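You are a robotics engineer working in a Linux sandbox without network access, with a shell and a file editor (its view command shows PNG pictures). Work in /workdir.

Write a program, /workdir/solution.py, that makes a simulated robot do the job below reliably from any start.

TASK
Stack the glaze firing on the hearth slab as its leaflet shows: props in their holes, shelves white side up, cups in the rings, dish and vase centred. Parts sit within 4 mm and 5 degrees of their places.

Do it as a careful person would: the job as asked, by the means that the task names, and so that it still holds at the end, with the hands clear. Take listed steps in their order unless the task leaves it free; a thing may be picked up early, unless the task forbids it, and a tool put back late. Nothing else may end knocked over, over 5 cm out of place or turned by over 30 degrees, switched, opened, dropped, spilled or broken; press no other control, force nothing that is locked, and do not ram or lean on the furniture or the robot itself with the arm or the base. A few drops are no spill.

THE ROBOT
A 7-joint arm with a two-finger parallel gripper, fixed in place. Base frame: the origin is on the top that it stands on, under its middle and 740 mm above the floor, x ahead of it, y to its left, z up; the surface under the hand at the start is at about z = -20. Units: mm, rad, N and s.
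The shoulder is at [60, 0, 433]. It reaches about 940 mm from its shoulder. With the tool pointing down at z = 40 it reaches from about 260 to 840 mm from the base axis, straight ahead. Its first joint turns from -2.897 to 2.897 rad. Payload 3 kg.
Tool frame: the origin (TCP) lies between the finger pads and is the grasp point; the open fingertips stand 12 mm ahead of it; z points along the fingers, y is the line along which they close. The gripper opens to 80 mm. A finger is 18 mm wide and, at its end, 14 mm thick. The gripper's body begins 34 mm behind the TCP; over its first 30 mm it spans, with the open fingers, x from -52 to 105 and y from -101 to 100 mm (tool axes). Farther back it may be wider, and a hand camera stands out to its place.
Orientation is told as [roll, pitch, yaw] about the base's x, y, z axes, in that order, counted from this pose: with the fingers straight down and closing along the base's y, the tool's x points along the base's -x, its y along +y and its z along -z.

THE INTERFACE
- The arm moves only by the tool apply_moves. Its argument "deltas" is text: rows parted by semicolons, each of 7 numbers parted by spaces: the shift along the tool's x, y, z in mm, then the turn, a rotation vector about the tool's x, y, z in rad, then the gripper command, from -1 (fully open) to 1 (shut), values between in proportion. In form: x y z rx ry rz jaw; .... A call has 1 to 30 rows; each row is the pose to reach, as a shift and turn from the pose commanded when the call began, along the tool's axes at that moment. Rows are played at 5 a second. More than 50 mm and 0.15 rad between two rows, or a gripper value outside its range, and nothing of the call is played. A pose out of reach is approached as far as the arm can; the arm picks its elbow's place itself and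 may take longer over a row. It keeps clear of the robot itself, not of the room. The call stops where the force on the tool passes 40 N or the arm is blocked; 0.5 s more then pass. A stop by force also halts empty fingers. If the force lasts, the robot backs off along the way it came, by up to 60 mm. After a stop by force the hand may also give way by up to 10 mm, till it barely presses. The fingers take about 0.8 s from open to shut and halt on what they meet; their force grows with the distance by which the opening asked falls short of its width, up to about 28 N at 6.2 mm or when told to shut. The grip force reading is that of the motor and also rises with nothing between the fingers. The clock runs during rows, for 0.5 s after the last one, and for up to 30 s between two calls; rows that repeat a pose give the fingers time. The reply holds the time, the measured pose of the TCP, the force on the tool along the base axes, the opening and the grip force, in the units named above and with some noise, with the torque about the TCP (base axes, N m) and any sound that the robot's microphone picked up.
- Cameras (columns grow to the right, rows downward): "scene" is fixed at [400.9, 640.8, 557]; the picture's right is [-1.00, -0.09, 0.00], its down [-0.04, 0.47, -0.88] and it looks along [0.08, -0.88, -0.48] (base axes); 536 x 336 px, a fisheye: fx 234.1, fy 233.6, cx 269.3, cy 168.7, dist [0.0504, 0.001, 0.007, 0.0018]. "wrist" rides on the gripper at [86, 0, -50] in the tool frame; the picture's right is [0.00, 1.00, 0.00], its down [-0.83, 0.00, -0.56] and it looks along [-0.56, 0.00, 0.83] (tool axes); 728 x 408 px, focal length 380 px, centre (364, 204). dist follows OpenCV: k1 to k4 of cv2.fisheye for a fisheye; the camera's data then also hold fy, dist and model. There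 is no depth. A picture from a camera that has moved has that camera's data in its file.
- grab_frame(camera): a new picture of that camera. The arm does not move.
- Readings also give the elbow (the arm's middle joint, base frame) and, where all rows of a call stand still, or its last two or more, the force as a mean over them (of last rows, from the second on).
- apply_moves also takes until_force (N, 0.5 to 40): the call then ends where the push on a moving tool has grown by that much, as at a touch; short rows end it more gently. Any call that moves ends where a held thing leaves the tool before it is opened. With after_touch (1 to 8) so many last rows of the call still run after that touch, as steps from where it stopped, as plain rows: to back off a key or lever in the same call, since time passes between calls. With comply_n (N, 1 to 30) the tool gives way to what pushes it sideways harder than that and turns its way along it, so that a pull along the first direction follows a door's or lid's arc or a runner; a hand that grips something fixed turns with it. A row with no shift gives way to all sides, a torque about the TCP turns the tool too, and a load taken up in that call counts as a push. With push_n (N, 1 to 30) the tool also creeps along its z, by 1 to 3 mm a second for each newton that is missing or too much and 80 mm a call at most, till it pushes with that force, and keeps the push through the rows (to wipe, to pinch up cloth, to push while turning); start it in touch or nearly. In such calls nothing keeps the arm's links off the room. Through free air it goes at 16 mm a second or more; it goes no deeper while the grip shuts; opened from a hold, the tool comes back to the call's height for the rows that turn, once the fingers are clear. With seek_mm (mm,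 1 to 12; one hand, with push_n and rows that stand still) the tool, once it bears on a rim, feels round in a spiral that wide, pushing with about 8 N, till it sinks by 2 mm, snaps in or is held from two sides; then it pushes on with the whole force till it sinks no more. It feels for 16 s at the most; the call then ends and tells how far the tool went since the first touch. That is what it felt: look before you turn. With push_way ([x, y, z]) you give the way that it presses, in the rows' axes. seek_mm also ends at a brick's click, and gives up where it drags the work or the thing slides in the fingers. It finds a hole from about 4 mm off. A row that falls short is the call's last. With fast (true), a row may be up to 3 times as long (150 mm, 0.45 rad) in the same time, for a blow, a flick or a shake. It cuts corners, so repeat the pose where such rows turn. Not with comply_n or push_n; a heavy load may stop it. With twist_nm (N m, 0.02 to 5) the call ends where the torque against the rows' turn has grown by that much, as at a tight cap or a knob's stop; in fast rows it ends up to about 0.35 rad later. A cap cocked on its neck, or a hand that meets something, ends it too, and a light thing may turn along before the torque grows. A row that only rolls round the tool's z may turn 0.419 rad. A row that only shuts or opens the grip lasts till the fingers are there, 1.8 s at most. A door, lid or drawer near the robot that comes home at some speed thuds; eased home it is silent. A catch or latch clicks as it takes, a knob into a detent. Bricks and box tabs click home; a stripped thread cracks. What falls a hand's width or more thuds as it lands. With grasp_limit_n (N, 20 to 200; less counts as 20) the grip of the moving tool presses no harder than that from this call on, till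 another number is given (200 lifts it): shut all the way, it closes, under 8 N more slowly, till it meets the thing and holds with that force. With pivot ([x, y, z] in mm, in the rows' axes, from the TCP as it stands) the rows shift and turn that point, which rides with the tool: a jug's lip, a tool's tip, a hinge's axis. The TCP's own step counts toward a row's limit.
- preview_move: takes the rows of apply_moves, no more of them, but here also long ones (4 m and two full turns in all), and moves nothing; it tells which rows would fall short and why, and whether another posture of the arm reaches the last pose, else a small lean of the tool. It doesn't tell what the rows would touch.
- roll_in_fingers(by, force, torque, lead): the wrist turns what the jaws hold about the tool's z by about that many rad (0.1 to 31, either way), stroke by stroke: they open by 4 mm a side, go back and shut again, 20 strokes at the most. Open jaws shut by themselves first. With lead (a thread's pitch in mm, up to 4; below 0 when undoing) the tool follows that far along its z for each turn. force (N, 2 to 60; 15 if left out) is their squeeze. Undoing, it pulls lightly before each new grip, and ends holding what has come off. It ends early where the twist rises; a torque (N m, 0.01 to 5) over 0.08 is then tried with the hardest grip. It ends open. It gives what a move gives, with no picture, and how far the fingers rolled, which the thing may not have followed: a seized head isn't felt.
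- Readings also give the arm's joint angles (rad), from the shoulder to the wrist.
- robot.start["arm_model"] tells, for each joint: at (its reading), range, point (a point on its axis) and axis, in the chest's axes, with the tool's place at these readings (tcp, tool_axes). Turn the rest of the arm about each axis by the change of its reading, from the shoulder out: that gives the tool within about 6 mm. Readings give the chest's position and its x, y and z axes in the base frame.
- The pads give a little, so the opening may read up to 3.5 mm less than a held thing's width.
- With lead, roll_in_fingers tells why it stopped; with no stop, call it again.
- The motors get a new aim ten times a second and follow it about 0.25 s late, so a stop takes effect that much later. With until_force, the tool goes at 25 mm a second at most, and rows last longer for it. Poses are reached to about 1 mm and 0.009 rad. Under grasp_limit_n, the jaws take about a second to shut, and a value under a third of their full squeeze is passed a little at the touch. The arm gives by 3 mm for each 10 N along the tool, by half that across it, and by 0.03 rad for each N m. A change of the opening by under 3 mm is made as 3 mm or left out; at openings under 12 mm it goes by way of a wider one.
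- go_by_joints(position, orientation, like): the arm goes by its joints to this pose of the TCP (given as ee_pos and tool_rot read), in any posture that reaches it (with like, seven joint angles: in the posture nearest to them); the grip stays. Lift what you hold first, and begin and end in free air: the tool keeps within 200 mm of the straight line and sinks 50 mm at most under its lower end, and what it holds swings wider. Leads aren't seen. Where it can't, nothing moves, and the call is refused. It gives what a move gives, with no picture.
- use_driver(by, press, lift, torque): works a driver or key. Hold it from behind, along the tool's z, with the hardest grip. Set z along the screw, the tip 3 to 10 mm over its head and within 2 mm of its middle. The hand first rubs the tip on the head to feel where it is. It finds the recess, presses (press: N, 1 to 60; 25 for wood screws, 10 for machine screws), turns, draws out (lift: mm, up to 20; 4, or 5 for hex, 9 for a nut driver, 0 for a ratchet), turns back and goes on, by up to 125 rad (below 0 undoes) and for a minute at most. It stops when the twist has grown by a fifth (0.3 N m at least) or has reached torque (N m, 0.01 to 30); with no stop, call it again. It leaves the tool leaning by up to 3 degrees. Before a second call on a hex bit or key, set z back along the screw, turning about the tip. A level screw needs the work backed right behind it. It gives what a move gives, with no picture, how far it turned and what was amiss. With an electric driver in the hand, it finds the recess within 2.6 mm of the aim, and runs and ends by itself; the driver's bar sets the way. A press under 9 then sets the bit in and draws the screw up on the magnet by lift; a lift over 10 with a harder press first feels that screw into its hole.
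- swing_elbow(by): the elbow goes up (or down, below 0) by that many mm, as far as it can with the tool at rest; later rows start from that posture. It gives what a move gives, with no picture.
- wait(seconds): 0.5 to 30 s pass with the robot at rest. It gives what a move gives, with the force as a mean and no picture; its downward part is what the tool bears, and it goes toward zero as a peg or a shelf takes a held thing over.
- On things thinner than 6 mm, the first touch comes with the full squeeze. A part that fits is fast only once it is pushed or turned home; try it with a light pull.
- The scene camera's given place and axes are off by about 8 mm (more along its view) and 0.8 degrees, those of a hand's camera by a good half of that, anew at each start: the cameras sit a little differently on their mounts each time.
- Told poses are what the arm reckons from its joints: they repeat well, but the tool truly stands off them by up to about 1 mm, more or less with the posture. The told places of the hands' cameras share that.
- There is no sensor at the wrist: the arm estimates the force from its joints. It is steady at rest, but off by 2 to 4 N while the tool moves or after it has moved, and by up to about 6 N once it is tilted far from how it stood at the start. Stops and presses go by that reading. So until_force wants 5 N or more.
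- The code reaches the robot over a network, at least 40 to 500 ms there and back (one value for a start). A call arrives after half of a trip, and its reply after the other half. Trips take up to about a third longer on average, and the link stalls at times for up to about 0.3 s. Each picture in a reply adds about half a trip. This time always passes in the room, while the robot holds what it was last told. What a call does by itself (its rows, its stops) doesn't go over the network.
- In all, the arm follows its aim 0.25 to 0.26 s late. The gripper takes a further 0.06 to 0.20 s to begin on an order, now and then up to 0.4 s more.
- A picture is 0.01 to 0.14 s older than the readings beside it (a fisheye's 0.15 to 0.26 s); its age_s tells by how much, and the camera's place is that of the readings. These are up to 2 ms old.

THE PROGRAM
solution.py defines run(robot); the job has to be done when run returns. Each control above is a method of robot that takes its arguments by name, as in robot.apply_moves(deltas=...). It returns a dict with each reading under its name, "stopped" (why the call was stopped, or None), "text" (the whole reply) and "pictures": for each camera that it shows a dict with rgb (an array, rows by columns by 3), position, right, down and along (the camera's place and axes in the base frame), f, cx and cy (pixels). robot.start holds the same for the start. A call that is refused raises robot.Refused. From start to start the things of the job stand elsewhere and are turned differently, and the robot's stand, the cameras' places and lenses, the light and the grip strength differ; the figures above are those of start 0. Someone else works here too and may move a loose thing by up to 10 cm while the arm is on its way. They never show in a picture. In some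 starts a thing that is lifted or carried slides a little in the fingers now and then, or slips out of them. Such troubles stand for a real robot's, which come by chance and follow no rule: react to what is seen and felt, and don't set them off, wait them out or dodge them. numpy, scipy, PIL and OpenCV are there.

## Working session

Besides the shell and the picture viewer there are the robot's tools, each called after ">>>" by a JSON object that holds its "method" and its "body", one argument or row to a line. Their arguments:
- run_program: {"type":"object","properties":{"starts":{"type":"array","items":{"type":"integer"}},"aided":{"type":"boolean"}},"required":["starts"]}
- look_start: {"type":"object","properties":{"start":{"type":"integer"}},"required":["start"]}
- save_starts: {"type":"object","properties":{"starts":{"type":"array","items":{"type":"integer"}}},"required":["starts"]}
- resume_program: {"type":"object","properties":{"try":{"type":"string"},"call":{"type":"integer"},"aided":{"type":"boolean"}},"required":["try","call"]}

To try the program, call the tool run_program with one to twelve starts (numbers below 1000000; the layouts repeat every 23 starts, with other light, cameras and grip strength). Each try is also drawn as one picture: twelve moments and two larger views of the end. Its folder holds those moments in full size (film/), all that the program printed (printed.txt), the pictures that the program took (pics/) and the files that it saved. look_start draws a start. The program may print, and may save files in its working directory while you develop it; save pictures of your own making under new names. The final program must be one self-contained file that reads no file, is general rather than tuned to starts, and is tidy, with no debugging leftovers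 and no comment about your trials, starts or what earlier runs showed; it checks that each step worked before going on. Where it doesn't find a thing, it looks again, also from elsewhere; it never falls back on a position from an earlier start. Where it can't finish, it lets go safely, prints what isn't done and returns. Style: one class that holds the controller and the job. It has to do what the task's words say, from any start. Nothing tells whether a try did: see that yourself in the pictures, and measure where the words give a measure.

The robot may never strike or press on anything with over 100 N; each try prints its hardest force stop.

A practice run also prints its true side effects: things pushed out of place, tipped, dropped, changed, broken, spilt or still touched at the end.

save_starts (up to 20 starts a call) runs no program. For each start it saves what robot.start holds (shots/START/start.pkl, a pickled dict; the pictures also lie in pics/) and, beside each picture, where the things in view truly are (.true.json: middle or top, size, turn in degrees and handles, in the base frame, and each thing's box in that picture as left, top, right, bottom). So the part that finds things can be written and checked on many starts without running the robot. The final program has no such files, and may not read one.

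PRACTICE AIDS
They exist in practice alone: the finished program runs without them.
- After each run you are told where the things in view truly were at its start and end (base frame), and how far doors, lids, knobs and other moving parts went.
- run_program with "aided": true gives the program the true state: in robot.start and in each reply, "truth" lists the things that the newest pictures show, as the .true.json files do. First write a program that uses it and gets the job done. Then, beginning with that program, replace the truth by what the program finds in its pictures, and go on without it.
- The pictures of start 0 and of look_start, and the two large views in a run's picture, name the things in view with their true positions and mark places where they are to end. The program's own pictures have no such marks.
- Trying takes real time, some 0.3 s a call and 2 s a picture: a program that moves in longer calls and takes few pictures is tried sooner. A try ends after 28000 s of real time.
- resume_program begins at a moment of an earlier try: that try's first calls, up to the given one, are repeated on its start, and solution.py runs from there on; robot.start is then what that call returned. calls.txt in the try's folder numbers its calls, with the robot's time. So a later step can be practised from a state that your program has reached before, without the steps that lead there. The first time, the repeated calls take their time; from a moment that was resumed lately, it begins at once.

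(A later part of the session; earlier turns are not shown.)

```bash
cd /workdir; cat src/p0_head.py src/p1_geom.py
```

```text
"""Stacks a glaze firing on the hearth slab, in the order that its leaflet shows.

The hand camera is calibrated on the slab's rings and holes, and the parts are found by
fitting their outlines to several pictures. Every grasp and set-down is planned against a
model of the arm and the bench, and is looked at again before the job goes on.

Units are mm and rad. A pose is a position and a matrix whose columns are its axes. The
board's frame has x along the board towards the shelf racks and y towards the leaflet.
"""
import contextlib
import functools
import itertools
from types import SimpleNamespace as Record

import cv2
import numpy as np
from scipy import ndimage
from scipy.spatial.transform import Rotation

UP = np.array([0.0, 0.0, 1.0])
DEG = np.pi / 180

# ---------------------------------------------------------------- geometry


def norm(v):
    return np.sqrt(np.einsum("...i,...i", v, v))


def unit(v):
    return v / np.maximum(norm(v), 1e-9)[..., None]


def rot(axis, angle):
    """Rotation matrices about the x, y or z axis (0, 1, 2)."""
    c, s = np.cos(angle), np.sin(angle)
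    i, j = (axis + 1) % 3, (axis + 2) % 3
    R = np.zeros(np.shape(angle) + (3, 3))
    R[..., axis, axis] = 1
    R[..., i, i], R[..., j, j], R[..., j, i], R[..., i, j] = c, c, s, -s
    return R


def turn(vector):
    return Rotation.from_rotvec(vector).as_matrix()


def turn_of(R):
    return Rotation.from_matrix(R).as_rotvec()


def frame_along(axis):
    """Axes whose z is the given direction and whose x is level."""
    z = unit(np.asarray(axis, float))
    x = unit(np.cross(UP, z)) if abs(z[2]) < 0.99999 else np.array([1.0, 0, 0])
    x = unit(x - z * (x @ z))
    return np.column_stack([x, np.cross(z, x), z])


def heading(angle):
    return np.stack([np.cos(angle), np.sin(angle), np.zeros(np.shape(angle))], -1)


def tilt_of(axis):
    return np.arccos(np.clip(axis[..., 2], -1, 1))


def body(kind, pos, R, **more):
    return Record(kind=kind, pos=np.array(pos, float), R=np.array(R, float), **more)


def to_world(frame, points):
    return np.asarray(points, float) @ frame.R.T + frame.pos


def to_local(frame, points):
    return (np.asarray(points, float) - frame.pos) @ frame.R


def carried(frame, thing):
    """A thing given in a frame's axes, in the axes that this frame is given in."""
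    return body(thing.kind, to_world(frame, thing.pos), frame.R @ thing.R)


def relative(frame, thing):
    return body(thing.kind, to_local(frame, thing.pos), frame.R.T @ thing.R)


def shifted(pose, by):
    return body(pose.kind, pose.pos + by, pose.R)


def backed(tool, by):
    return shifted(tool, -by * tool.R[..., 2])


def inverse(pose, kind):
    return body(kind, -pose.pos @ pose.R, pose.R.T)


# ---------------------------------------------------------------- the kit and its bench

TABLE_Z, BOARD_Z, HOLDER_Z, SLAB_Z = -20.0, -8.0, -2.0, 17.0
SLAB_CORNERS = np.array([(100, 105, 0), (-100, 105, 0), (-100, -95, 0), (100, -95, 0)], float)
PEG, BARE_FOOT = 4.0, 9.0
HOLE_RADIUS, RING_RADIUS = 7.0, 22.1
SHELF_FLAT, COAT_FLAT, SHELF_HALF, SHELF_HOLE = 79.7, 76.5, 5.13, 6.3
HOLES = 64.0 * heading(np.radians([90, 210, 330]))
RINGS = 46.0 * heading(np.radians([30, 150, 270]))
RACK_X, RACK_YS, RACK_TILTS = 285.0, (48.0, 133.0), np.radians([80, 90, 100])


def prop_profile(length):
    return [(0, 0), (3.5, 0), (6, PEG), (13.5, PEG), (13.5, length - PEG), (6, length - PEG),
            (3.5, length), (0, length)]


def centred(profile):
    profile = np.array(profile, float)
    return profile - [0, profile[:, 1].max() / 2]


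# The round parts as (radius, height) from the middle of the foot over the rim, about their middle.
PROFILES = {
    "tall": centred(prop_profile(78)),
    "short": centred(prop_profile(53)),
    "cup": centred([(0, 0), (15.5, 0), (19.4, BARE_FOOT), (21.2, 13.3), (22.4, 39.4), (21.2, 41), (18.7, 41),
                    (17.5, 39.4), (17, 30)]),
    "dish": centred([(0, 0), (18.3, 0), (27.0, 12), (28.7, 29.4), (25.5, 30), (24.1, 29.2), (23, 20)]),
    "vase": centred([(0, 0), (18.2, 0), (27.1, 18.5), (26.5, 40.7), (15.3, 65.5), (17.4, 81.3), (14, 82),
                     (12.4, 81.3), (11.5, 72)]),
}
RIMS = {"tall": (3, 4), "short": (3, 4), "cup": (1, 2, 7), "dish": (5,), "vase": (7,)}
PROPS = ("tall", "short")
HALF = {kind: profile[:, 1].max() for kind, profile in PROFILES.items()}
COUNTS = {"tall": 3, "short": 3, "cup": 3, "dish": 1, "vase": 1, "shelf": 2}


def radius_at(kind, height):
    """The outer radius of a round part at a height along its axis."""
    profile = PROFILES[kind]
    wall = profile[1:np.argmax(profile[:, 1]) + 1]
    return np.interp(height, wall[:, 1] + 1e-6 * np.arange(len(wall)), wall[:, 0])


def block(frame, low, high, name="furniture"):
    low, high = np.array(low, float), np.array(high, float)
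    return body("block", to_world(frame, (low + high) / 2), frame.R, half=(high - low) / 2, name=name)


def furniture(board, slab):
    """The slab and all that stands fixed on and beside the bench, as blocks."""
    leaflet = body("frame", to_world(board, [0, 186, TABLE_Z]), board.R @ rot(0, -30 * DEG))
    return [
        block(board, [-456, -252, -200], [1200, 420, TABLE_Z], "table"),
        block(board, [-400, -160, -60], [400, 160, BOARD_Z], "board"),
        block(board, [165, -150, -60], [375, -30, HOLDER_Z], "holder"),
        block(slab, SLAB_CORNERS[2] - 80 * UP, SLAB_CORNERS[0], "slab"),
        *[block(board, [RACK_X - 50, y - 33, -60], [RACK_X + 50, y + 6, 22], "rack") for y in RACK_YS],
        block(leaflet, [-435, 0, 0], [435, 30, 308], "leaflet"),
        block(board, [498, -190, -60], [700, 0, 8], "boxes"),
        block(board, [500, 45, -60], [700, 180, 58], "feeder"),
        block(board, [520, 180, -60], [1200, 420, 130], "twine"),
        block(board, [-1500, -300, -200], [-520, 1200, 400], "workbench"),
    ]


def distance(thing, points):
    """The signed distance from points to a block, a shelf or a round part."""
    p = to_local(thing, points)
    if thing.kind == "block":
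        d = np.abs(p) - thing.half
        return norm(np.maximum(d, 0)) + np.minimum(np.maximum(np.maximum(d[..., 0], d[..., 1]), d[..., 2]), 0)
    x, y, z = np.abs(p[..., 0]), np.abs(p[..., 1]), p[..., 2]
    if thing.kind == "shelf":
        out, over = np.maximum(x, 0.5 * x + 0.866 * y) - SHELF_FLAT, np.abs(z) - SHELF_HALF
    elif thing.kind in PROPS:
        peg = np.hypot(np.maximum(np.hypot(x, y) - 4, 0), np.maximum(np.abs(z) - HALF[thing.kind], 0))
        out, over = np.hypot(x, y) - 13.5, np.abs(z) - HALF[thing.kind] + PEG
        return np.minimum(peg, np.hypot(np.maximum(out, 0), np.maximum(over, 0))
                          + np.minimum(np.maximum(out, over), 0))
    else:
        out, over = np.hypot(x, y) - radius_at(thing.kind, z), np.abs(z) - HALF[thing.kind]
    return np.hypot(np.maximum(out, 0), np.maximum(over, 0)) + np.minimum(np.maximum(out, over), 0)


def skin(thing):
    """Points that cover a part's surface."""
    if thing.kind == "shelf":
        corners = SHELF_FLAT / 0.866 * heading((30 + 60 * np.arange(7)) * DEG)
        rim = np.concatenate([np.linspace(a, b, 7)[:-1] for a, b in zip(corners, corners[1:])])
        local = np.concatenate([rim + SHELF_HALF * UP, rim - SHELF_HALF * UP, rim[::2] * 0.65, rim[::6] * 0.3])
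    else:
        half = HALF[thing.kind] - (PEG if thing.kind in PROPS else 0)
        circle = heading(np.arange(12) * 30 * DEG)
        heights = np.linspace(0.01 - half, half - 0.01, int(half / 8) + 2)
        local = np.concatenate([circle * radius_at(thing.kind, h) + h * UP for h in heights]
                               + [np.outer([-1, 1], UP) * HALF[thing.kind]])
    return to_world(thing, local)


# ---------------------------------------------------------------- the arm

SHOULDER = np.array([60.0, 0.0, 433.0])
UPPER_ARM, FOREARM, WRIST = np.array([[82.5, 0, 316], [-82.5, 0, 384], [-88, 0, 207]])
JOINT_LOW = np.array([-2.0, -1.2, -2.8, 0.16, -2.8, -0.52, -3.58])
JOINT_HIGH = np.array([2.8, 1.67, 2.8, 2.9, 2.8, 3.05, 2.02])
STRETCHED = 0.56
TOOL_DOWN = np.diag([-1.0, 1.0, -1.0])
CAMERA_AT = np.array([86.0, 0.0, -50.0])
CAMERA_AXES = rot(1, -34.25 * DEG) @ rot(2, 90 * DEG)


def balls(xs, ys, zs, radius):
    return [(x, y, z, radius) for x in xs for y in ys for z in zs]


# Balls (x, y, z, radius) that cover the links, each in its own frame, and the hand in the tool's.
LINK_BALLS = [np.array(link, float) for link in (
    balls([0], [0, 55], [0], 57) + [(-40, 25, -50, 58), (-82, 0, -100, 58), (-82, 0, -190, 60)],
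    [(0, -55, 0, 57), (-40, -25, 45, 58), (-82, 0, 100, 58)],
    [(0, 0, -220, 58), (0, 25, -180, 52), (0, 70, -130, 40), (0, 85, -70, 42), (0, 75, 0, 57)],
    [(0, 0, 0, 54), (-45, 0, 0, 52), (-88, 0, -35, 52), (-88, 0, 10, 50)])]
HAND_BALLS = np.array(
    balls([-9, 9], np.linspace(-91, 91, 14), [-44], 10) + balls([-12, 12], np.linspace(-87, 87, 10), [-60], 14)
    + balls([-13, 13], np.linspace(-86, 86, 8), [-79], 16) + balls([0], [55, 75, 94], [-99], 12)
    + [(0, 0, -108, 36), (0, 0, -138, 48)] + balls([-24, 24], [-52, -78], [-123], 23)
    + balls([-40], [-7, 7], [-55, -76], 15) + [(95, 0, -63, 21), (70, 0, -78, 10), (48, 0, -88, 10)], float)
FINGER_BALLS = np.array([(x, y, z, 3) for x in (-6.5, 0, 6.5) for y, z in (
    (3, 9), (11, 9), (3, -2), (13, 1), (16, -6), (20, -14), (23, -22), (23, -31), (5, -14))], float)


def chain(q):
    """The frames (origin, axes) of the upper arm, forearm, forearm's end, wrist and tool."""
    R3 = rot(2, q[..., 0]) @ rot(1, q[..., 1]) @ rot(2, q[..., 2])
    R4 = R3 @ rot(1, q[..., 3])
    R5 = R4 @ rot(2, q[..., 4])
    R6 = R5 @ rot(1, q[..., 5])
    elbow = SHOULDER + R3 @ UPPER_ARM
    wrist = elbow + R4 @ FOREARM
    return (elbow, R3), (elbow, R4), (wrist, R5), (wrist, R6), (wrist + R6 @ WRIST, R6 @ rot(2, q[..., 6]))


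def tool_at(q):
    return body("tool", *chain(q)[-1])


def postures(tool):
    """The arm's postures that give a pose of the tool, one for each of many angles of the last joint."""
    q7 = np.linspace(JOINT_LOW[6], JOINT_HIGH[6], 140)
    R6 = tool.R @ rot(2, -q7)
    span = tool.pos - R6 @ WRIST - SHOULDER
    upper, fore = norm(UPPER_ARM), norm(FOREARM)
    bend = (norm(span) ** 2 - upper ** 2 - fore ** 2) / (2 * upper * fore)
    q4 = np.arccos(np.clip(bend, -1, 1)) + np.arctan2(82.5, 316) + np.arctan2(82.5, 384)
    in4, in6 = rot(1, -q4) @ UPPER_ARM + FOREARM, np.einsum("nji,nj->ni", R6, span)
    sine = -in6[:, 1] / in4[:, 0]
    ok = (np.abs(bend) < 1) & (np.abs(sine) < 1)
    q7, R6, q4, in4, in6, sine = (a[ok] for a in (q7, R6, q4, in4, in6, sine))
    found = []
    for q5 in (np.arcsin(sine), np.pi - np.arcsin(sine)):
        q6 = np.arctan2(in4[:, 0] * np.cos(q5), in4[:, 2]) - np.arctan2(in6[:, 0], in6[:, 2])
        R3 = R6 @ rot(1, -q6) @ rot(2, -q5) @ rot(1, -q4)
        q1, q3 = np.arctan2(R3[:, 1, 2], R3[:, 0, 2]), np.arctan2(R3[:, 2, 1], -R3[:, 2, 0])
        q2 = tilt_of(R3[:, :, 2])
        found += [np.c_[q1, q2, q3, q4, q5, q6, q7], np.c_[q1 + np.pi, -q2, q3 + np.pi, q4, q5, q6, q7]]
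    middle = (JOINT_LOW + JOINT_HIGH) / 2
    q = (np.vstack(found) - middle + np.pi) % (2 * np.pi) - np.pi + middle
    return q[within_limits(q) & (np.abs(q[:, 2]) < 1.9)]


def within_limits(q):
    return ((q > JOINT_LOW) & (q < JOINT_HIGH)).all(-1)


def follow(q, tool):
    """The posture that the least joint motion from q gives for a nearby pose, or None."""
    for _ in range(25):
        (elbow, R3), (_, R4), (wrist, R5), _, (tcp, R) = chain(q)
        miss = np.r_[tool.pos - tcp, 200 * turn_of(tool.R @ R.T)]
        if norm(miss) < 0.05:
            return q if within_limits(q) else None
        axes = np.array([UP, heading(q[0] + np.pi / 2), R3[:, 2], R3[:, 1], R4[:, 2], R5[:, 1], R[:, 2]])
        pivots = np.array([SHOULDER, SHOULDER, SHOULDER, elbow, wrist, wrist, tcp])
        J = np.hstack([np.cross(axes, tcp - pivots), 200 * axes]).T
        step = J.T @ np.linalg.solve(J @ J.T + 4 * np.eye(6), miss)
        q = q + step * min(1, 0.15 / np.abs(step).max())
    return None


def hand_balls(opening, load=None):
    """The balls of the hand and its fingers, with the surface of a load given in the tool's axes."""
    finger = FINGER_BALLS + [0, opening / 2, 0, 0]
    parts = [HAND_BALLS, finger, finger * [1, -1, 1, 1]]
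    if load is not None:
        parts.append(np.pad(skin(load), ((0, 0), (0, 1))))
    return np.vstack(parts)


def gap(pos, R, cover, obstacles):
    """For each of many poses, how far its balls keep from the obstacles (60 mm at the most)."""
    points = pos[..., None, :] + cover[:, :3] @ np.swapaxes(R, -1, -2)
    shape = points.shape[:-2]
    points = points.reshape(-1, len(cover), 3)
    middles = points.mean(1)
    extent = (norm(cover[:, :3] - cover[:, :3].mean(0)) + cover[:, 3]).max()
    least = np.full(len(points), 60.0)
    for thing in obstacles:
        near = distance(thing, middles) - extent < least
        if near.any():
            least[near] = np.minimum(least[near], (distance(thing, points[near]) - cover[:, 3]).min(1))
    return least.reshape(shape)


def arm_gap(q, obstacles):
    return np.min([gap(o, R, cover, obstacles) for (o, R), cover in zip(chain(q), LINK_BALLS)], 0)


def told_axes(picture):
    """The tool's axes that go with those of a hand camera's picture."""
    axes = np.column_stack([picture["right"], picture["down"], picture["along"]])
    return Rotation.from_matrix(axes @ CAMERA_AXES.T).as_matrix()
```

```bash
cd /workdir; cat src/p2_vision.py; cat src/p2b_find.py | sed -n 200,339p
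```

```text
# ---------------------------------------------------------------- seeing

# An edge shows either as a step between two tones or as a thin dark line.
STEP, LINE = 0, 1


def camera_of(view, mount):
    """A picture's camera, with the mount's error: a shift, a turn and a change of focal length."""
    return body("camera", to_world(view.tool, CAMERA_AT + mount[:3]), view.tool.R @ CAMERA_AXES @ turn(mount[3:6]),
                f=view.f + mount[6], centre=view.centre)


def project(camera, points):
    p = to_local(camera, points)
    return np.where(p[..., 2:] > 15, p[..., :2] / np.maximum(p[..., 2:], 15) * camera.f + camera.centre, -1e4)


def in_frame(camera, pixels, border=2):
    return (np.abs(pixels - camera.centre) < camera.centre - border).all(-1)


def sample(image, pixels):
    pixels = pixels.astype(np.float32)
    return cv2.remap(image, pixels[..., 0], pixels[..., 1], cv2.INTER_LINEAR, borderMode=cv2.BORDER_REPLICATE)


def fingers(view):
    """The fingers as they stood in a picture, as blocks."""
    half = view.width / 2
    return [block(view.tool, [-x, min(a, b), low], [x, max(a, b), high], "finger")
            for x, thick, low, high in ((10, 16, -8, 13), (11, 22, -20, 3), (12, 28, -40, -10))
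            for a, b in ((half - 1.5, half + thick), (1.5 - half, -half - thick))]


def prisms(thing):
    """A thing as convex pieces: pairs of parallel faces, given by normals, middles and half gaps."""
    if thing.kind == "block":
        return [(np.eye(3), np.zeros(3), thing.half)]
    if thing.kind == "shelf":
        return [(np.vstack([heading(np.arange(3) * 60 * DEG), UP]), np.zeros(4), np.r_[[SHELF_FLAT] * 3, SHELF_HALF])]
    half = HALF[thing.kind]
    pieces = {"tall": [(4 - half, half - 4, 13.5), (-half, half, 5)], "cup": [(-half, half, 22)],
              "short": [(4 - half, half - 4, 13.5), (-half, half, 5)], "dish": [(-half, half, 28.5)],
              "vase": [(-half, 12, 27), (12, half, 18)]}[thing.kind]
    normals = np.vstack([heading(np.arange(4) * 45 * DEG), UP])
    return [(normals, np.r_[np.zeros(4), (low + high) / 2], np.r_[[radius] * 4, (high - low) / 2])
            for low, high, radius in pieces]


def first_hit(origin, rays, things, grow=0.0):
    """How many lengths each ray goes before it meets one of the things, and which that is (-1: none)."""
    lengths, which = np.full(rays.shape[:-1], np.inf), np.full(rays.shape[:-1], -1)
    for index, thing in enumerate(things):
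        more = grow if thing.kind != "block" or thing.name == "finger" else 0
        for normals, middles, halves in prisms(thing):
            slope = np.moveaxis(rays @ (thing.R @ normals.T), -1, 0) + 1e-9
            shape = (-1,) + (1,) * (rays.ndim - 1)
            centre = (middles - normals @ to_local(thing, origin)).reshape(shape) / slope
            spread = (halves + more).reshape(shape) / np.abs(slope)
            enter, leave = (centre - spread).max(0), (centre + spread).min(0)
            hit = (enter < leave) & (enter > 0) & (enter < lengths)
            lengths[hit], which[hit] = enter[hit], index
    return lengths, which


def in_sight(view, camera, points, others, grow=1.5):
    rays = points - camera.pos
    lengths, _ = first_hit(camera.pos, rays, others + fingers(view), grow)
    return in_frame(camera, project(camera, points)) & (lengths > 1 - 1.5 / norm(rays))


def circle(centre, radius, count):
    """Points on a level circle and its directions there."""
    angles = np.arange(count) * 2 * np.pi / count
    return centre + radius * heading(angles), heading(angles + np.pi / 2)


def segment(a, b, count):
    return a + np.linspace(0.06, 0.94, count)[:, None] * (b - a), np.tile(unit(b - a), (count, 1))


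def slab_marks():
    return ([(*circle(centre, RING_RADIUS, 28), LINE) for centre in RINGS]
            + [(*circle(centre, HOLE_RADIUS, 14), STEP) for centre in HOLES]
            + [(*segment(a, b, 14), STEP) for a, b in zip(SLAB_CORNERS, np.roll(SLAB_CORNERS, 1, 0))])


def shelf_marks(eye):
    """A shelf's contour, coat and holes as seen from a point; from close by its edge, also its creases."""
    marks, top, close = [], SHELF_HALF * UP, norm(eye) < 170 and abs(eye[2]) < 12
    for angle in np.arange(6) * 60 * DEG:
        a, b = heading(angle + np.array([-30, 30]) * DEG) / 0.866
        faces_eye, next_faces_eye = heading(angle + np.array([0, 60]) * DEG) @ eye > SHELF_FLAT
        for face in (top, -top):
            if faces_eye if close else faces_eye != ((eye - face) @ face > 0):
                marks.append((*segment(SHELF_FLAT * a + face, SHELF_FLAT * b + face, 70 if close else 18), STEP))
        if eye[2] > SHELF_HALF and not close:
            marks.append((*segment(COAT_FLAT * a + top, COAT_FLAT * b + top, 12), STEP))
        if faces_eye != next_faces_eye or (close and faces_eye):
            marks.append((*segment(SHELF_FLAT * b - 0.7 * top, SHELF_FLAT * b + 0.7 * top, 20 if close else 4), STEP))
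    if abs(eye[2]) > 0.25 * norm(eye):
        marks += [(*circle(hole + np.sign(eye[2]) * top, SHELF_HOLE, 12), STEP) for hole in HOLES]
    return marks


@functools.lru_cache(None)
def section(kind):
    """A round part's cross-section, less a thin skin, at four cells a mm."""
    half = np.vstack([PROFILES[kind], [0, PROFILES[kind][-1, 1]]])
    corners = ((np.vstack([half, half[::-1] * [-1, 1]]) + 50) * 4).round().astype(np.int32)
    return cv2.erode(cv2.fillPoly(np.zeros((400, 400), np.uint8), [corners], 1), np.ones((3, 3)))


def inside(kind, points):
    cells = np.clip((np.stack([points[..., 2], norm(points[..., :2])]) + 50) * 4 + 0.5, 0, 399).astype(int)
    return section(kind)[cells[0], cells[1]] > 0


def round_marks(kind, eye):
    """The contour of a round part as seen from a point, and its rims."""
    profile, bearing, away = PROFILES[kind], np.arctan2(eye[1], eye[0]), max(np.hypot(*eye[:2]), 1e-3)
    normals = unit(np.diff(profile, axis=0))[:, ::-1] * [1, -1]
    swing = normals[:, 0] * away
    bias = normals[:, 1] * (eye[2] - profile[:-1, 1]) - normals[:, 0] * profile[:-1, 0]
    marks = []
    for j in np.flatnonzero(np.abs(bias) < np.abs(swing)):
        count = int(norm(profile[j + 1] - profile[j]) / 3.2)
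        for angle in bearing + np.array([1, -1]) * np.arccos(-bias[j] / swing[j]):
            marks.append(segment(*(profile[j:j + 2, :1] * heading(angle) + profile[j:j + 2, 1:] * UP), count))
    for j in range(1, len(profile) - 1):
        points, directions = circle(profile[j, 1] * UP, profile[j, 0], int(profile[j, 0] * 2.2))
        facing = np.cos(np.arctan2(points[:, 1], points[:, 0]) - bearing)
        front = facing[:, None] * swing[j - 1:j + 1] > -bias[j - 1:j + 1]
        keep = front.any(1) if j in RIMS[kind] else front[:, 0] != front[:, 1]
        marks.append((points[keep], directions[keep]))
    points, directions = (np.vstack(column) for column in zip(*marks))
    steps = unit(eye - points)[:, None] * np.arange(1.5, 80, 1.5)[:, None]
    shown = ~inside(kind, points[:, None] + steps).any(1)
    return [(points[shown], directions[shown], STEP)]


def outline(thing, camera):
    """The edges that a camera should see of a thing: points and directions in its axes, and their types."""
    eye = to_local(thing, camera.pos)
    if thing.kind in PROFILES:
        marks = round_marks(thing.kind, eye)
    else:
        marks = shelf_marks(eye) if thing.kind == "shelf" else slab_marks()
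    points, directions, types = zip(*marks)
    return np.vstack(points), np.vstack(directions), np.repeat(types, [len(p) for p in points])


def find_edges(view, camera, thing, others, reach):
    """Looks across a thing's expected edges, so many mm to both sides, for the edges in a picture."""
    points, directions, types = outline(thing, camera)
    world = to_world(thing, points)
    seen = in_sight(view, camera, world, others)
    if seen.sum() < 6:
        return None
    points, world, types = points[seen], world[seen], types[seen]
    pixels = project(camera, world)
    along = unit(project(camera, world + 0.1 * directions[seen] @ thing.R.T) - pixels)
    across = along[:, ::-1] * [1, -1]
    scale = camera.f / np.median(to_local(camera, world)[:, 2])
    span = max(reach * scale, 2.0)
    offsets = np.arange(-np.ceil(span) - 2, np.ceil(span) + 2.1, 0.5)
    line = pixels[:, None] + offsets[:, None] * across[:, None]
    tone, light = (np.mean([sample(image, line + side * along[:, None]) for side in (-1.3, 0, 1.3)], 0)
                   for image in (view.tone, view.light))
    grey, lines = tone[..., 0], (types == LINE)[:, None]
    dip = 0.6 * np.minimum(grey[:, :-8], grey[:, 8:]) + 0.2 * (grey[:, :-8] + grey[:, 8:]) - grey[:, 4:-4]
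    response, true_response = (np.where(lines, dip, norm(p[:, 6:-2] - p[:, 2:-6])) for p in (tone, light))
    offsets, rows = offsets[4:-4], np.arange(len(points))
    peaks = (response[:, 1:-1] >= response[:, :-2]) & (response[:, 1:-1] > response[:, 2:])
    merit = peaks * np.sqrt(np.maximum(response[:, 1:-1], 0)) * np.exp(-0.7 * (offsets[1:-1] / span) ** 2)
    best = merit.argmax(1) + 1
    weight = np.clip(response[rows, best] / view.grain - 2.5, 0, 2.5) / 2.5 * (merit.max(1) > 0)
    about = np.clip(best[:, None] + np.arange(-2, 3), 1, len(offsets) - 2)
    best = about[rows, true_response[rows[:, None], about].argmax(1)]
    before, peak, after = (true_response[rows, best + k] for k in (-1, 0, 1))
    offset = offsets[best] + 0.25 * np.clip((after - before) / np.maximum(2 * peak - before - after, 1e-6), -1, 1)
    return Record(view=view, points=points, across=across, pixels=pixels + offset[:, None] * across, scale=scale,
                  weight=weight)


def fit(thing, views, mount, others, slack, reaches, frame=None, mount_slack=None):
    """Moves a thing, and the camera's mount if it is given slack, till its edges lie on those seen.

    `slack` tells how far it may shift along and turn about each axis of `frame` (the base's axes through its
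    middle, if none is given). The result holds the thing, the mount, how many edge points were in sight and
    the share of them that was met.
    """
    frame = frame or body("frame", thing.pos, np.eye(3))
    local = relative(frame, thing)
    slack = np.array(slack if mount_slack is None else [*slack, *mount_slack], float)

    def apply(x):
        x = x * slack
        moved = carried(frame, carried(body("change", x[:3], turn(x[3:6])), local))
        return moved, mount if mount_slack is None else mount + x[6:]

    def misses(x, found):
        moved, mounted = apply(x)
        return np.concatenate([((project(camera_of(e.view, mounted), to_world(moved, e.points)) - e.pixels)
                                * e.across).sum(1) for e in found])

    x, met, found = np.zeros(len(slack)), np.zeros(0), []
    for reach in reaches:
        moved, mounted = apply(x)
        found = [find_edges(view, camera_of(view, mounted), moved, others, reach) for view in views]
        found = [edges for edges in found if edges]
        if not found:
            break
        weight = np.concatenate([edges.weight for edges in found])
        scale = np.concatenate([np.full(len(edges.points), edges.scale) for edges in found])
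        miss = misses(x, found)
        J = np.array([misses(x + 1e-3 * e, found) - miss for e in np.eye(len(x))]).T / 1e-3
        change = np.zeros(len(x))
        for soft in (0.6, 0.4, 0.25, 0.2, 0.2):
            width = np.maximum(soft * reach * scale, 0.6)
            w = weight / (1 + ((miss + J @ change) / width) ** 2) ** 2 / (1 + width ** 2)
            change = -np.linalg.solve(J.T @ (J * w[:, None]) + np.eye(len(x)), J.T @ (w * miss) + x)
        x += change
        met = weight * (np.abs(miss + J @ change) < np.maximum(min(0.6, 0.5 * reach) * scale, 1.0))
    moved, mounted = apply(x)
    return Record(thing=moved, mount=mounted, count=len(met), share=met.mean() if len(met) else 0.0, edges=found,
                  met=met)


def develop(view):
    """Adds a picture's tones, in which edges are found, their grain, and its light, in which they are measured."""
    view.light = cv2.GaussianBlur((view.rgb.astype(np.float32) / 64) ** 2.2, (0, 0), 0.6)
    rgb = np.sqrt(cv2.GaussianBlur(view.rgb.astype(np.float32), (0, 0), 0.6) + 4)
    view.tone = rgb @ np.array([[1 / 3, 1 / 3, 1 / 3], [0.9, 0, -0.9], [-0.45, 0.9, -0.45]], np.float32).T
    view.grain = max(np.percentile(norm(view.tone[::3, 2:] - view.tone[::3, :-2]), 35), 0.03)
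    return view


def spot_slab(view, mount):
    """The slab's pose as its rings and holes show in one picture, and its edges tell its turn; or None."""
    camera, pitch = camera_of(view, mount), 2.0
    grey = view.tone[..., 0] ** 2
    dark = np.minimum(1 - grey / cv2.morphologyEx(grey, cv2.MORPH_CLOSE, np.ones((25, 25))), 0.25)
    ticks = np.arange(-300, 301) * pitch
    middle = camera.pos + 200 * camera.R[:, 2]
    best = (0.4, None, None)
    for height in SLAB_Z + np.array([-14, 0, 14]):
        plane = np.stack(np.broadcast_arrays(middle[0] + ticks, middle[1] + ticks[:, None], height), -1)
        plan = sample(cv2.GaussianBlur(dark, (0, 0), 1), project(camera, plane)) * in_sight(view, camera, plane, [], 5)
        plan = cv2.GaussianBlur(plan, (0, 0), 0.8) + 0.01 * np.random.default_rng(0).random(plan.shape, np.float32)
        for yaw in np.arange(0, 120, 4) * DEG:
            p = ((plane[262:339, 262:339] - plane[300, 300]) @ rot(2, yaw))[..., None, :]
            marks = (0.6 * np.exp(-((norm(p - RINGS) - RING_RADIUS) / 3.5) ** 2) + (norm(p - HOLES) < 7.5)).sum(-1)
            scores = cv2.matchTemplate(plan, marks.astype(np.float32), cv2.TM_CCOEFF_NORMED)
            _, score, _, (column, row) = cv2.minMaxLoc(scores)
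            best = max(best, (score, plane[row + 38, column + 38], yaw), key=lambda entry: entry[0])
    if best[1] is None:
        return None
    fits = [fit(body("slab", best[1], rot(2, best[2] + third * 120 * DEG)), [view], mount, [],
                (10, 10, 15, 0.02, 0.02, 0.1), (5, 3, 2, 1.5)) for third in range(3)]
    _, second, found = sorted(fits, key=lambda f: f.met.sum())
    if found.share < 0.5 or found.count < 90 or found.met.sum() < 1.08 * second.met.sum():
        return None
    yaw = np.arctan2(found.thing.R[1, 0], found.thing.R[0, 0])
    return body("slab", [*found.thing.pos[:2], SLAB_Z], rot(2, yaw), seen_at=found.thing.pos)


def rough_calibration(slab, views, mount):
    """The fit of the slab and the camera's mount, begun at the shift that makes the single pictures agree."""
    spotted = [(view, spot_slab(view, mount)) for view in views]
    spotted = [(view, found) for view, found in spotted if found]
    if len(spotted) > 2:
        system = np.vstack([np.c_[-view.tool.R, np.eye(3, 2)] for view, _ in spotted])
        places = np.concatenate([found.seen_at - SLAB_Z * UP for _, found in spotted])
        shift, middle = np.split(np.linalg.lstsq(system, places, rcond=None)[0], [3])
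        slab, mount = body("slab", [*middle, SLAB_Z], spotted[-1][1].R), mount + np.pad(shift, (0, 4))
    return fit(slab, views, mount, [], (10, 10, 0.05, 0.001, 0.001, 0.003), (12, 8, 5, 3),
               mount_slack=(8, 8, 10, 0.003, 0.003, 0.003, 0.3))
    """Looks about the given points for so many parts of each kind, and gives those that it finds."""
    sights = [evidence(view, mount, scenery, reference) for view in views]
    found = []
    for family, kinds in FAMILIES.items():
        open_places, failures = np.ones(places.shape[:2], bool), 0
        while failures < 4 and any(sum(part.kind == kind and part.share > 0.75 for part in found) < wanted.get(kind, 0)
                                   for kind in kinds):
            blur = 3 if family == "prop" else 5
            tally = open_places * sum(votes(sight, cv2.GaussianBlur(sight.maps[family], (0, 0), blur), places)
                                      for sight in sights)
            if tally.max() < 0.3:
                break
            peak = places.reshape(-1, 3)[tally.argmax()]
            weights = np.maximum(tally - 0.6 * tally.max(), 0) * (norm(places - peak) < 32)
            seed = np.tensordot(weights, places) / weights.sum()
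            open_places &= norm(places - peak) > 18
            near = [sight for sight in sights if in_frame(sight.camera, project(sight.camera, seed), -20)]
            solids = [thing for thing in scenery + found if distance(thing, seed) < 90]
            guesses = sorted((pose for kind in kinds for pose in search_poses(kind, seed, near, solids)),
                             key=lambda pose: -pose.score)
            guesses = [pose for pose in guesses[:5] if pose.score > max(0.5 * guesses[0].score, 400)]
            result = best_fit(guesses, [sight.view for sight in near], mount, scenery + found, *kinds)
            if result.share < 0.55 or result.count < 60 or any(distance(part, result.thing.pos) < 5 for part in found):
                failures += 1
                continue
            part = measured(result, solids)
            found.append(part)
            for sight in near:
                covered = expectation(sight.view, mount, [part], 2.0)[2] == 0
                for image in sight.maps.values():
                    image[covered] = np.minimum(image[covered], 0) * 0.3
    found.sort(key=lambda part: -part.share)
    return [part for kind, count in wanted.items() for part in [p for p in found if p.kind == kind][:count]]


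def racked_shelves(board, tilt=RACK_TILTS[0]):
    """The shelves as they stand in the racks, leaning about their feet."""
    R = rot(0, tilt) @ rot(2, -90 * DEG)
    return [carried(board, body("shelf", [RACK_X, y - 13.8, BOARD_Z + 0.7] - SHELF_FLAT * R[:, 0], R)) for y in RACK_YS]


def fit_shelf(guesses, views, mount, others):
    fits = [fit(guess, views, mount, others, (4, 4, 4, 0.03, 0.03, 0.03), reaches, guess)
            for guess in guesses for reaches in ((3, 2, 1.5), (7, 4, 2.5, 1.5))]
    return max(fits, key=lambda result: result.share)


def refind_shelf(shelf, views, mount, others):
    """A shelf's fit about where it was last known, or else some way off within its plane."""
    result = fit_shelf([shelf], views, mount, others)
    for shift in np.vstack([np.zeros(3), *(far * heading(np.arange(6) * 60 * DEG) for far in (15, 35))]):
        if result.share < (0.7 if shift.any() else 0.88):
            guess = shifted(shelf, shelf.R @ shift)
            wide = fit(guess, views, mount, others, (15, 15, 2, 0.02, 0.02, 0.15), (25, 16, 10, 6, 4, 2.5, 1.5), guess)
            result = max(result, wide, key=lambda entry: entry.share)
    return result


def whiteness(shelf, views, mount, others, reference):
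    """How much whiter a shelf's top face looks than the slab, and its other face browner; 0 if neither shows."""
    votes_cast = [0.0]
    for view, side in itertools.product(views, (1, -1)):
        camera = camera_of(view, mount)
        points = to_world(shelf, np.vstack([circle(side * SHELF_HALF * UP, r, 12)[0] for r in (25, 50)]))
        seen = in_sight(view, camera, points, others)
        if side * unit(to_local(shelf, camera.pos))[2] > 0.2 and seen.sum() > 5:
            warmth = np.median(sample(shades(view), project(camera, points[None, seen]) / 2)[..., 0]) - reference[0]
            votes_cast.append(side * (0.08 - warmth))
    return np.mean(votes_cast)


def find_shelves(views, mount, scenery, reference, board, wanted):
    """Looks for shelves in the racks: either way round, at any lean and anywhere along them."""
    found, racked = [], racked_shelves(board)
    for rack, usual in enumerate(racked):
        if len(found) == wanted or any(t.kind == "shelf" and norm(t.pos - usual.pos) < 40 for t in scenery):
            continue
        others = scenery + [other for other in racked if other is not usual and wanted > 1]
        face = rot(0, np.pi * (whiteness(usual, views, mount, others, reference) < 0))
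        for shifts, tilt in itertools.product(([0], [10, -10, 20, -20, 30, -30, 40, -40]), RACK_TILTS):
            shelf = racked_shelves(board, tilt)[rack]
            result = fit_shelf([body("shelf", shelf.pos + shift * board.R[:, 0], shelf.R @ face @ rot(2, angle))
                                for angle in (0, np.pi / 3) for shift in shifts], views, mount, others)
            if result.share > 0.65 and result.count > 100:
                found.append(measured(result, []))
                break
    return found


def fit_held(load, view, mount, others, downs):
    """A held round part's fit. It can only have slid along the pads, most likely one of the ways given, and turned."""
    def attempt(shift, angle=0.0, slack=(3, 0.5, 3, 0.003, 0.01, 0.003)):
        start = carried(view.tool, carried(body("change", shift, rot(1, angle)), relative(view.tool, load)))
        result = fit(start, [view], mount, others, slack, (3, 2, 1.2), body("frame", start.pos, view.tool.R))
        unlikely = 0.5 * abs(angle) + 0.005 * norm(result.thing.pos - load.pos)
        result.merit = (result.share - unlikely) * (result.count >= 15)
        return result

    best = unmoved = attempt(np.zeros(3))
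    if unmoved.share < 0.88:
        best = max((attempt(slide * unit(down * [1, 0, 1])) for down in downs for slide in (6, 10, 14)),
                   key=lambda result: result.merit)
    if max(best.share, unmoved.share) < 0.7:
        best = max((attempt([x, 0, z], angle, (3, 0.5, 3, 0.003, 0.06, 0.003)) for x in (0, 5, -5, 10, -10)
                    for z in (0, 5, -5, 10) for angle in (0, 0.15, -0.15)), key=lambda result: result.merit)
    best = best if best.merit > unmoved.merit + 0.08 else unmoved
    moved = norm(best.thing.pos - load.pos) > 6 or pose_error(best.thing, load)[1] > 5 * DEG
    return best.thing if moved and best.merit > 0.72 else load


def fit_held_shelf(shelf, view, mount, others, down):
    """A held shelf's fit to its edge, whose width tells its distance. It slides the way that it hung, and turns."""
    down = unit(down * [1, 0, 1] + 0.2 * UP)
    pinch = carried(view.tool, body("frame", np.zeros(3), rot(1, np.arctan2(down[0], down[2]))))
    fits = [fit(carried(pinch, carried(body("change", slide * UP, rot(1, angle)), relative(pinch, shelf))), [view],
                mount, others, (2, 0.5, 8, 0.01, 0.1, 0.01), (*wide, 0.8, 0.4, 0.4), pinch)
            for slide in (0, 6, 12, 18) for angle in (0, 0.15, -0.15) for wide in ((), (4, 2.5, 1.5))]
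    best = max(fits, key=lambda result: result.share - 0.012 * norm(result.thing.pos - shelf.pos))
    trusted = best.count > 40 and best.share > (0.9 if norm(best.thing.pos - shelf.pos) < 6 else 0.75)
    return best.thing if trusted else shelf


def pose_error(thing, goal):
    """How far a thing is from a pose, and the angle by which it is turned in a way that shows."""
    if thing.kind in ("shelf", "slab"):
        angle = min(norm(turn_of(thing.R @ rot(2, k * 120 * DEG) @ goal.R.T)) for k in range(3))
    else:
        along = thing.R[:, 2] @ goal.R[:, 2]
        angle = np.arccos(np.clip(abs(along) if thing.kind in PROPS else along, -1, 1))
    return norm(thing.pos - goal.pos), angle


def in_place(part, goal):
    """Whether a part lies at a pose, well within the job's limits; a shelf that rides on a peg does not."""
    if part.kind != goal.kind:
        return False
    shift, angle = pose_error(part, goal)
    off = relative(goal, part)
    rides = part.kind == "shelf" and (abs(off.pos[2]) > 1.1 or tilt_of(off.R[:, 2]) > 1.1 * DEG)
    return shift < 3 and angle < 4 * DEG and not rides
```

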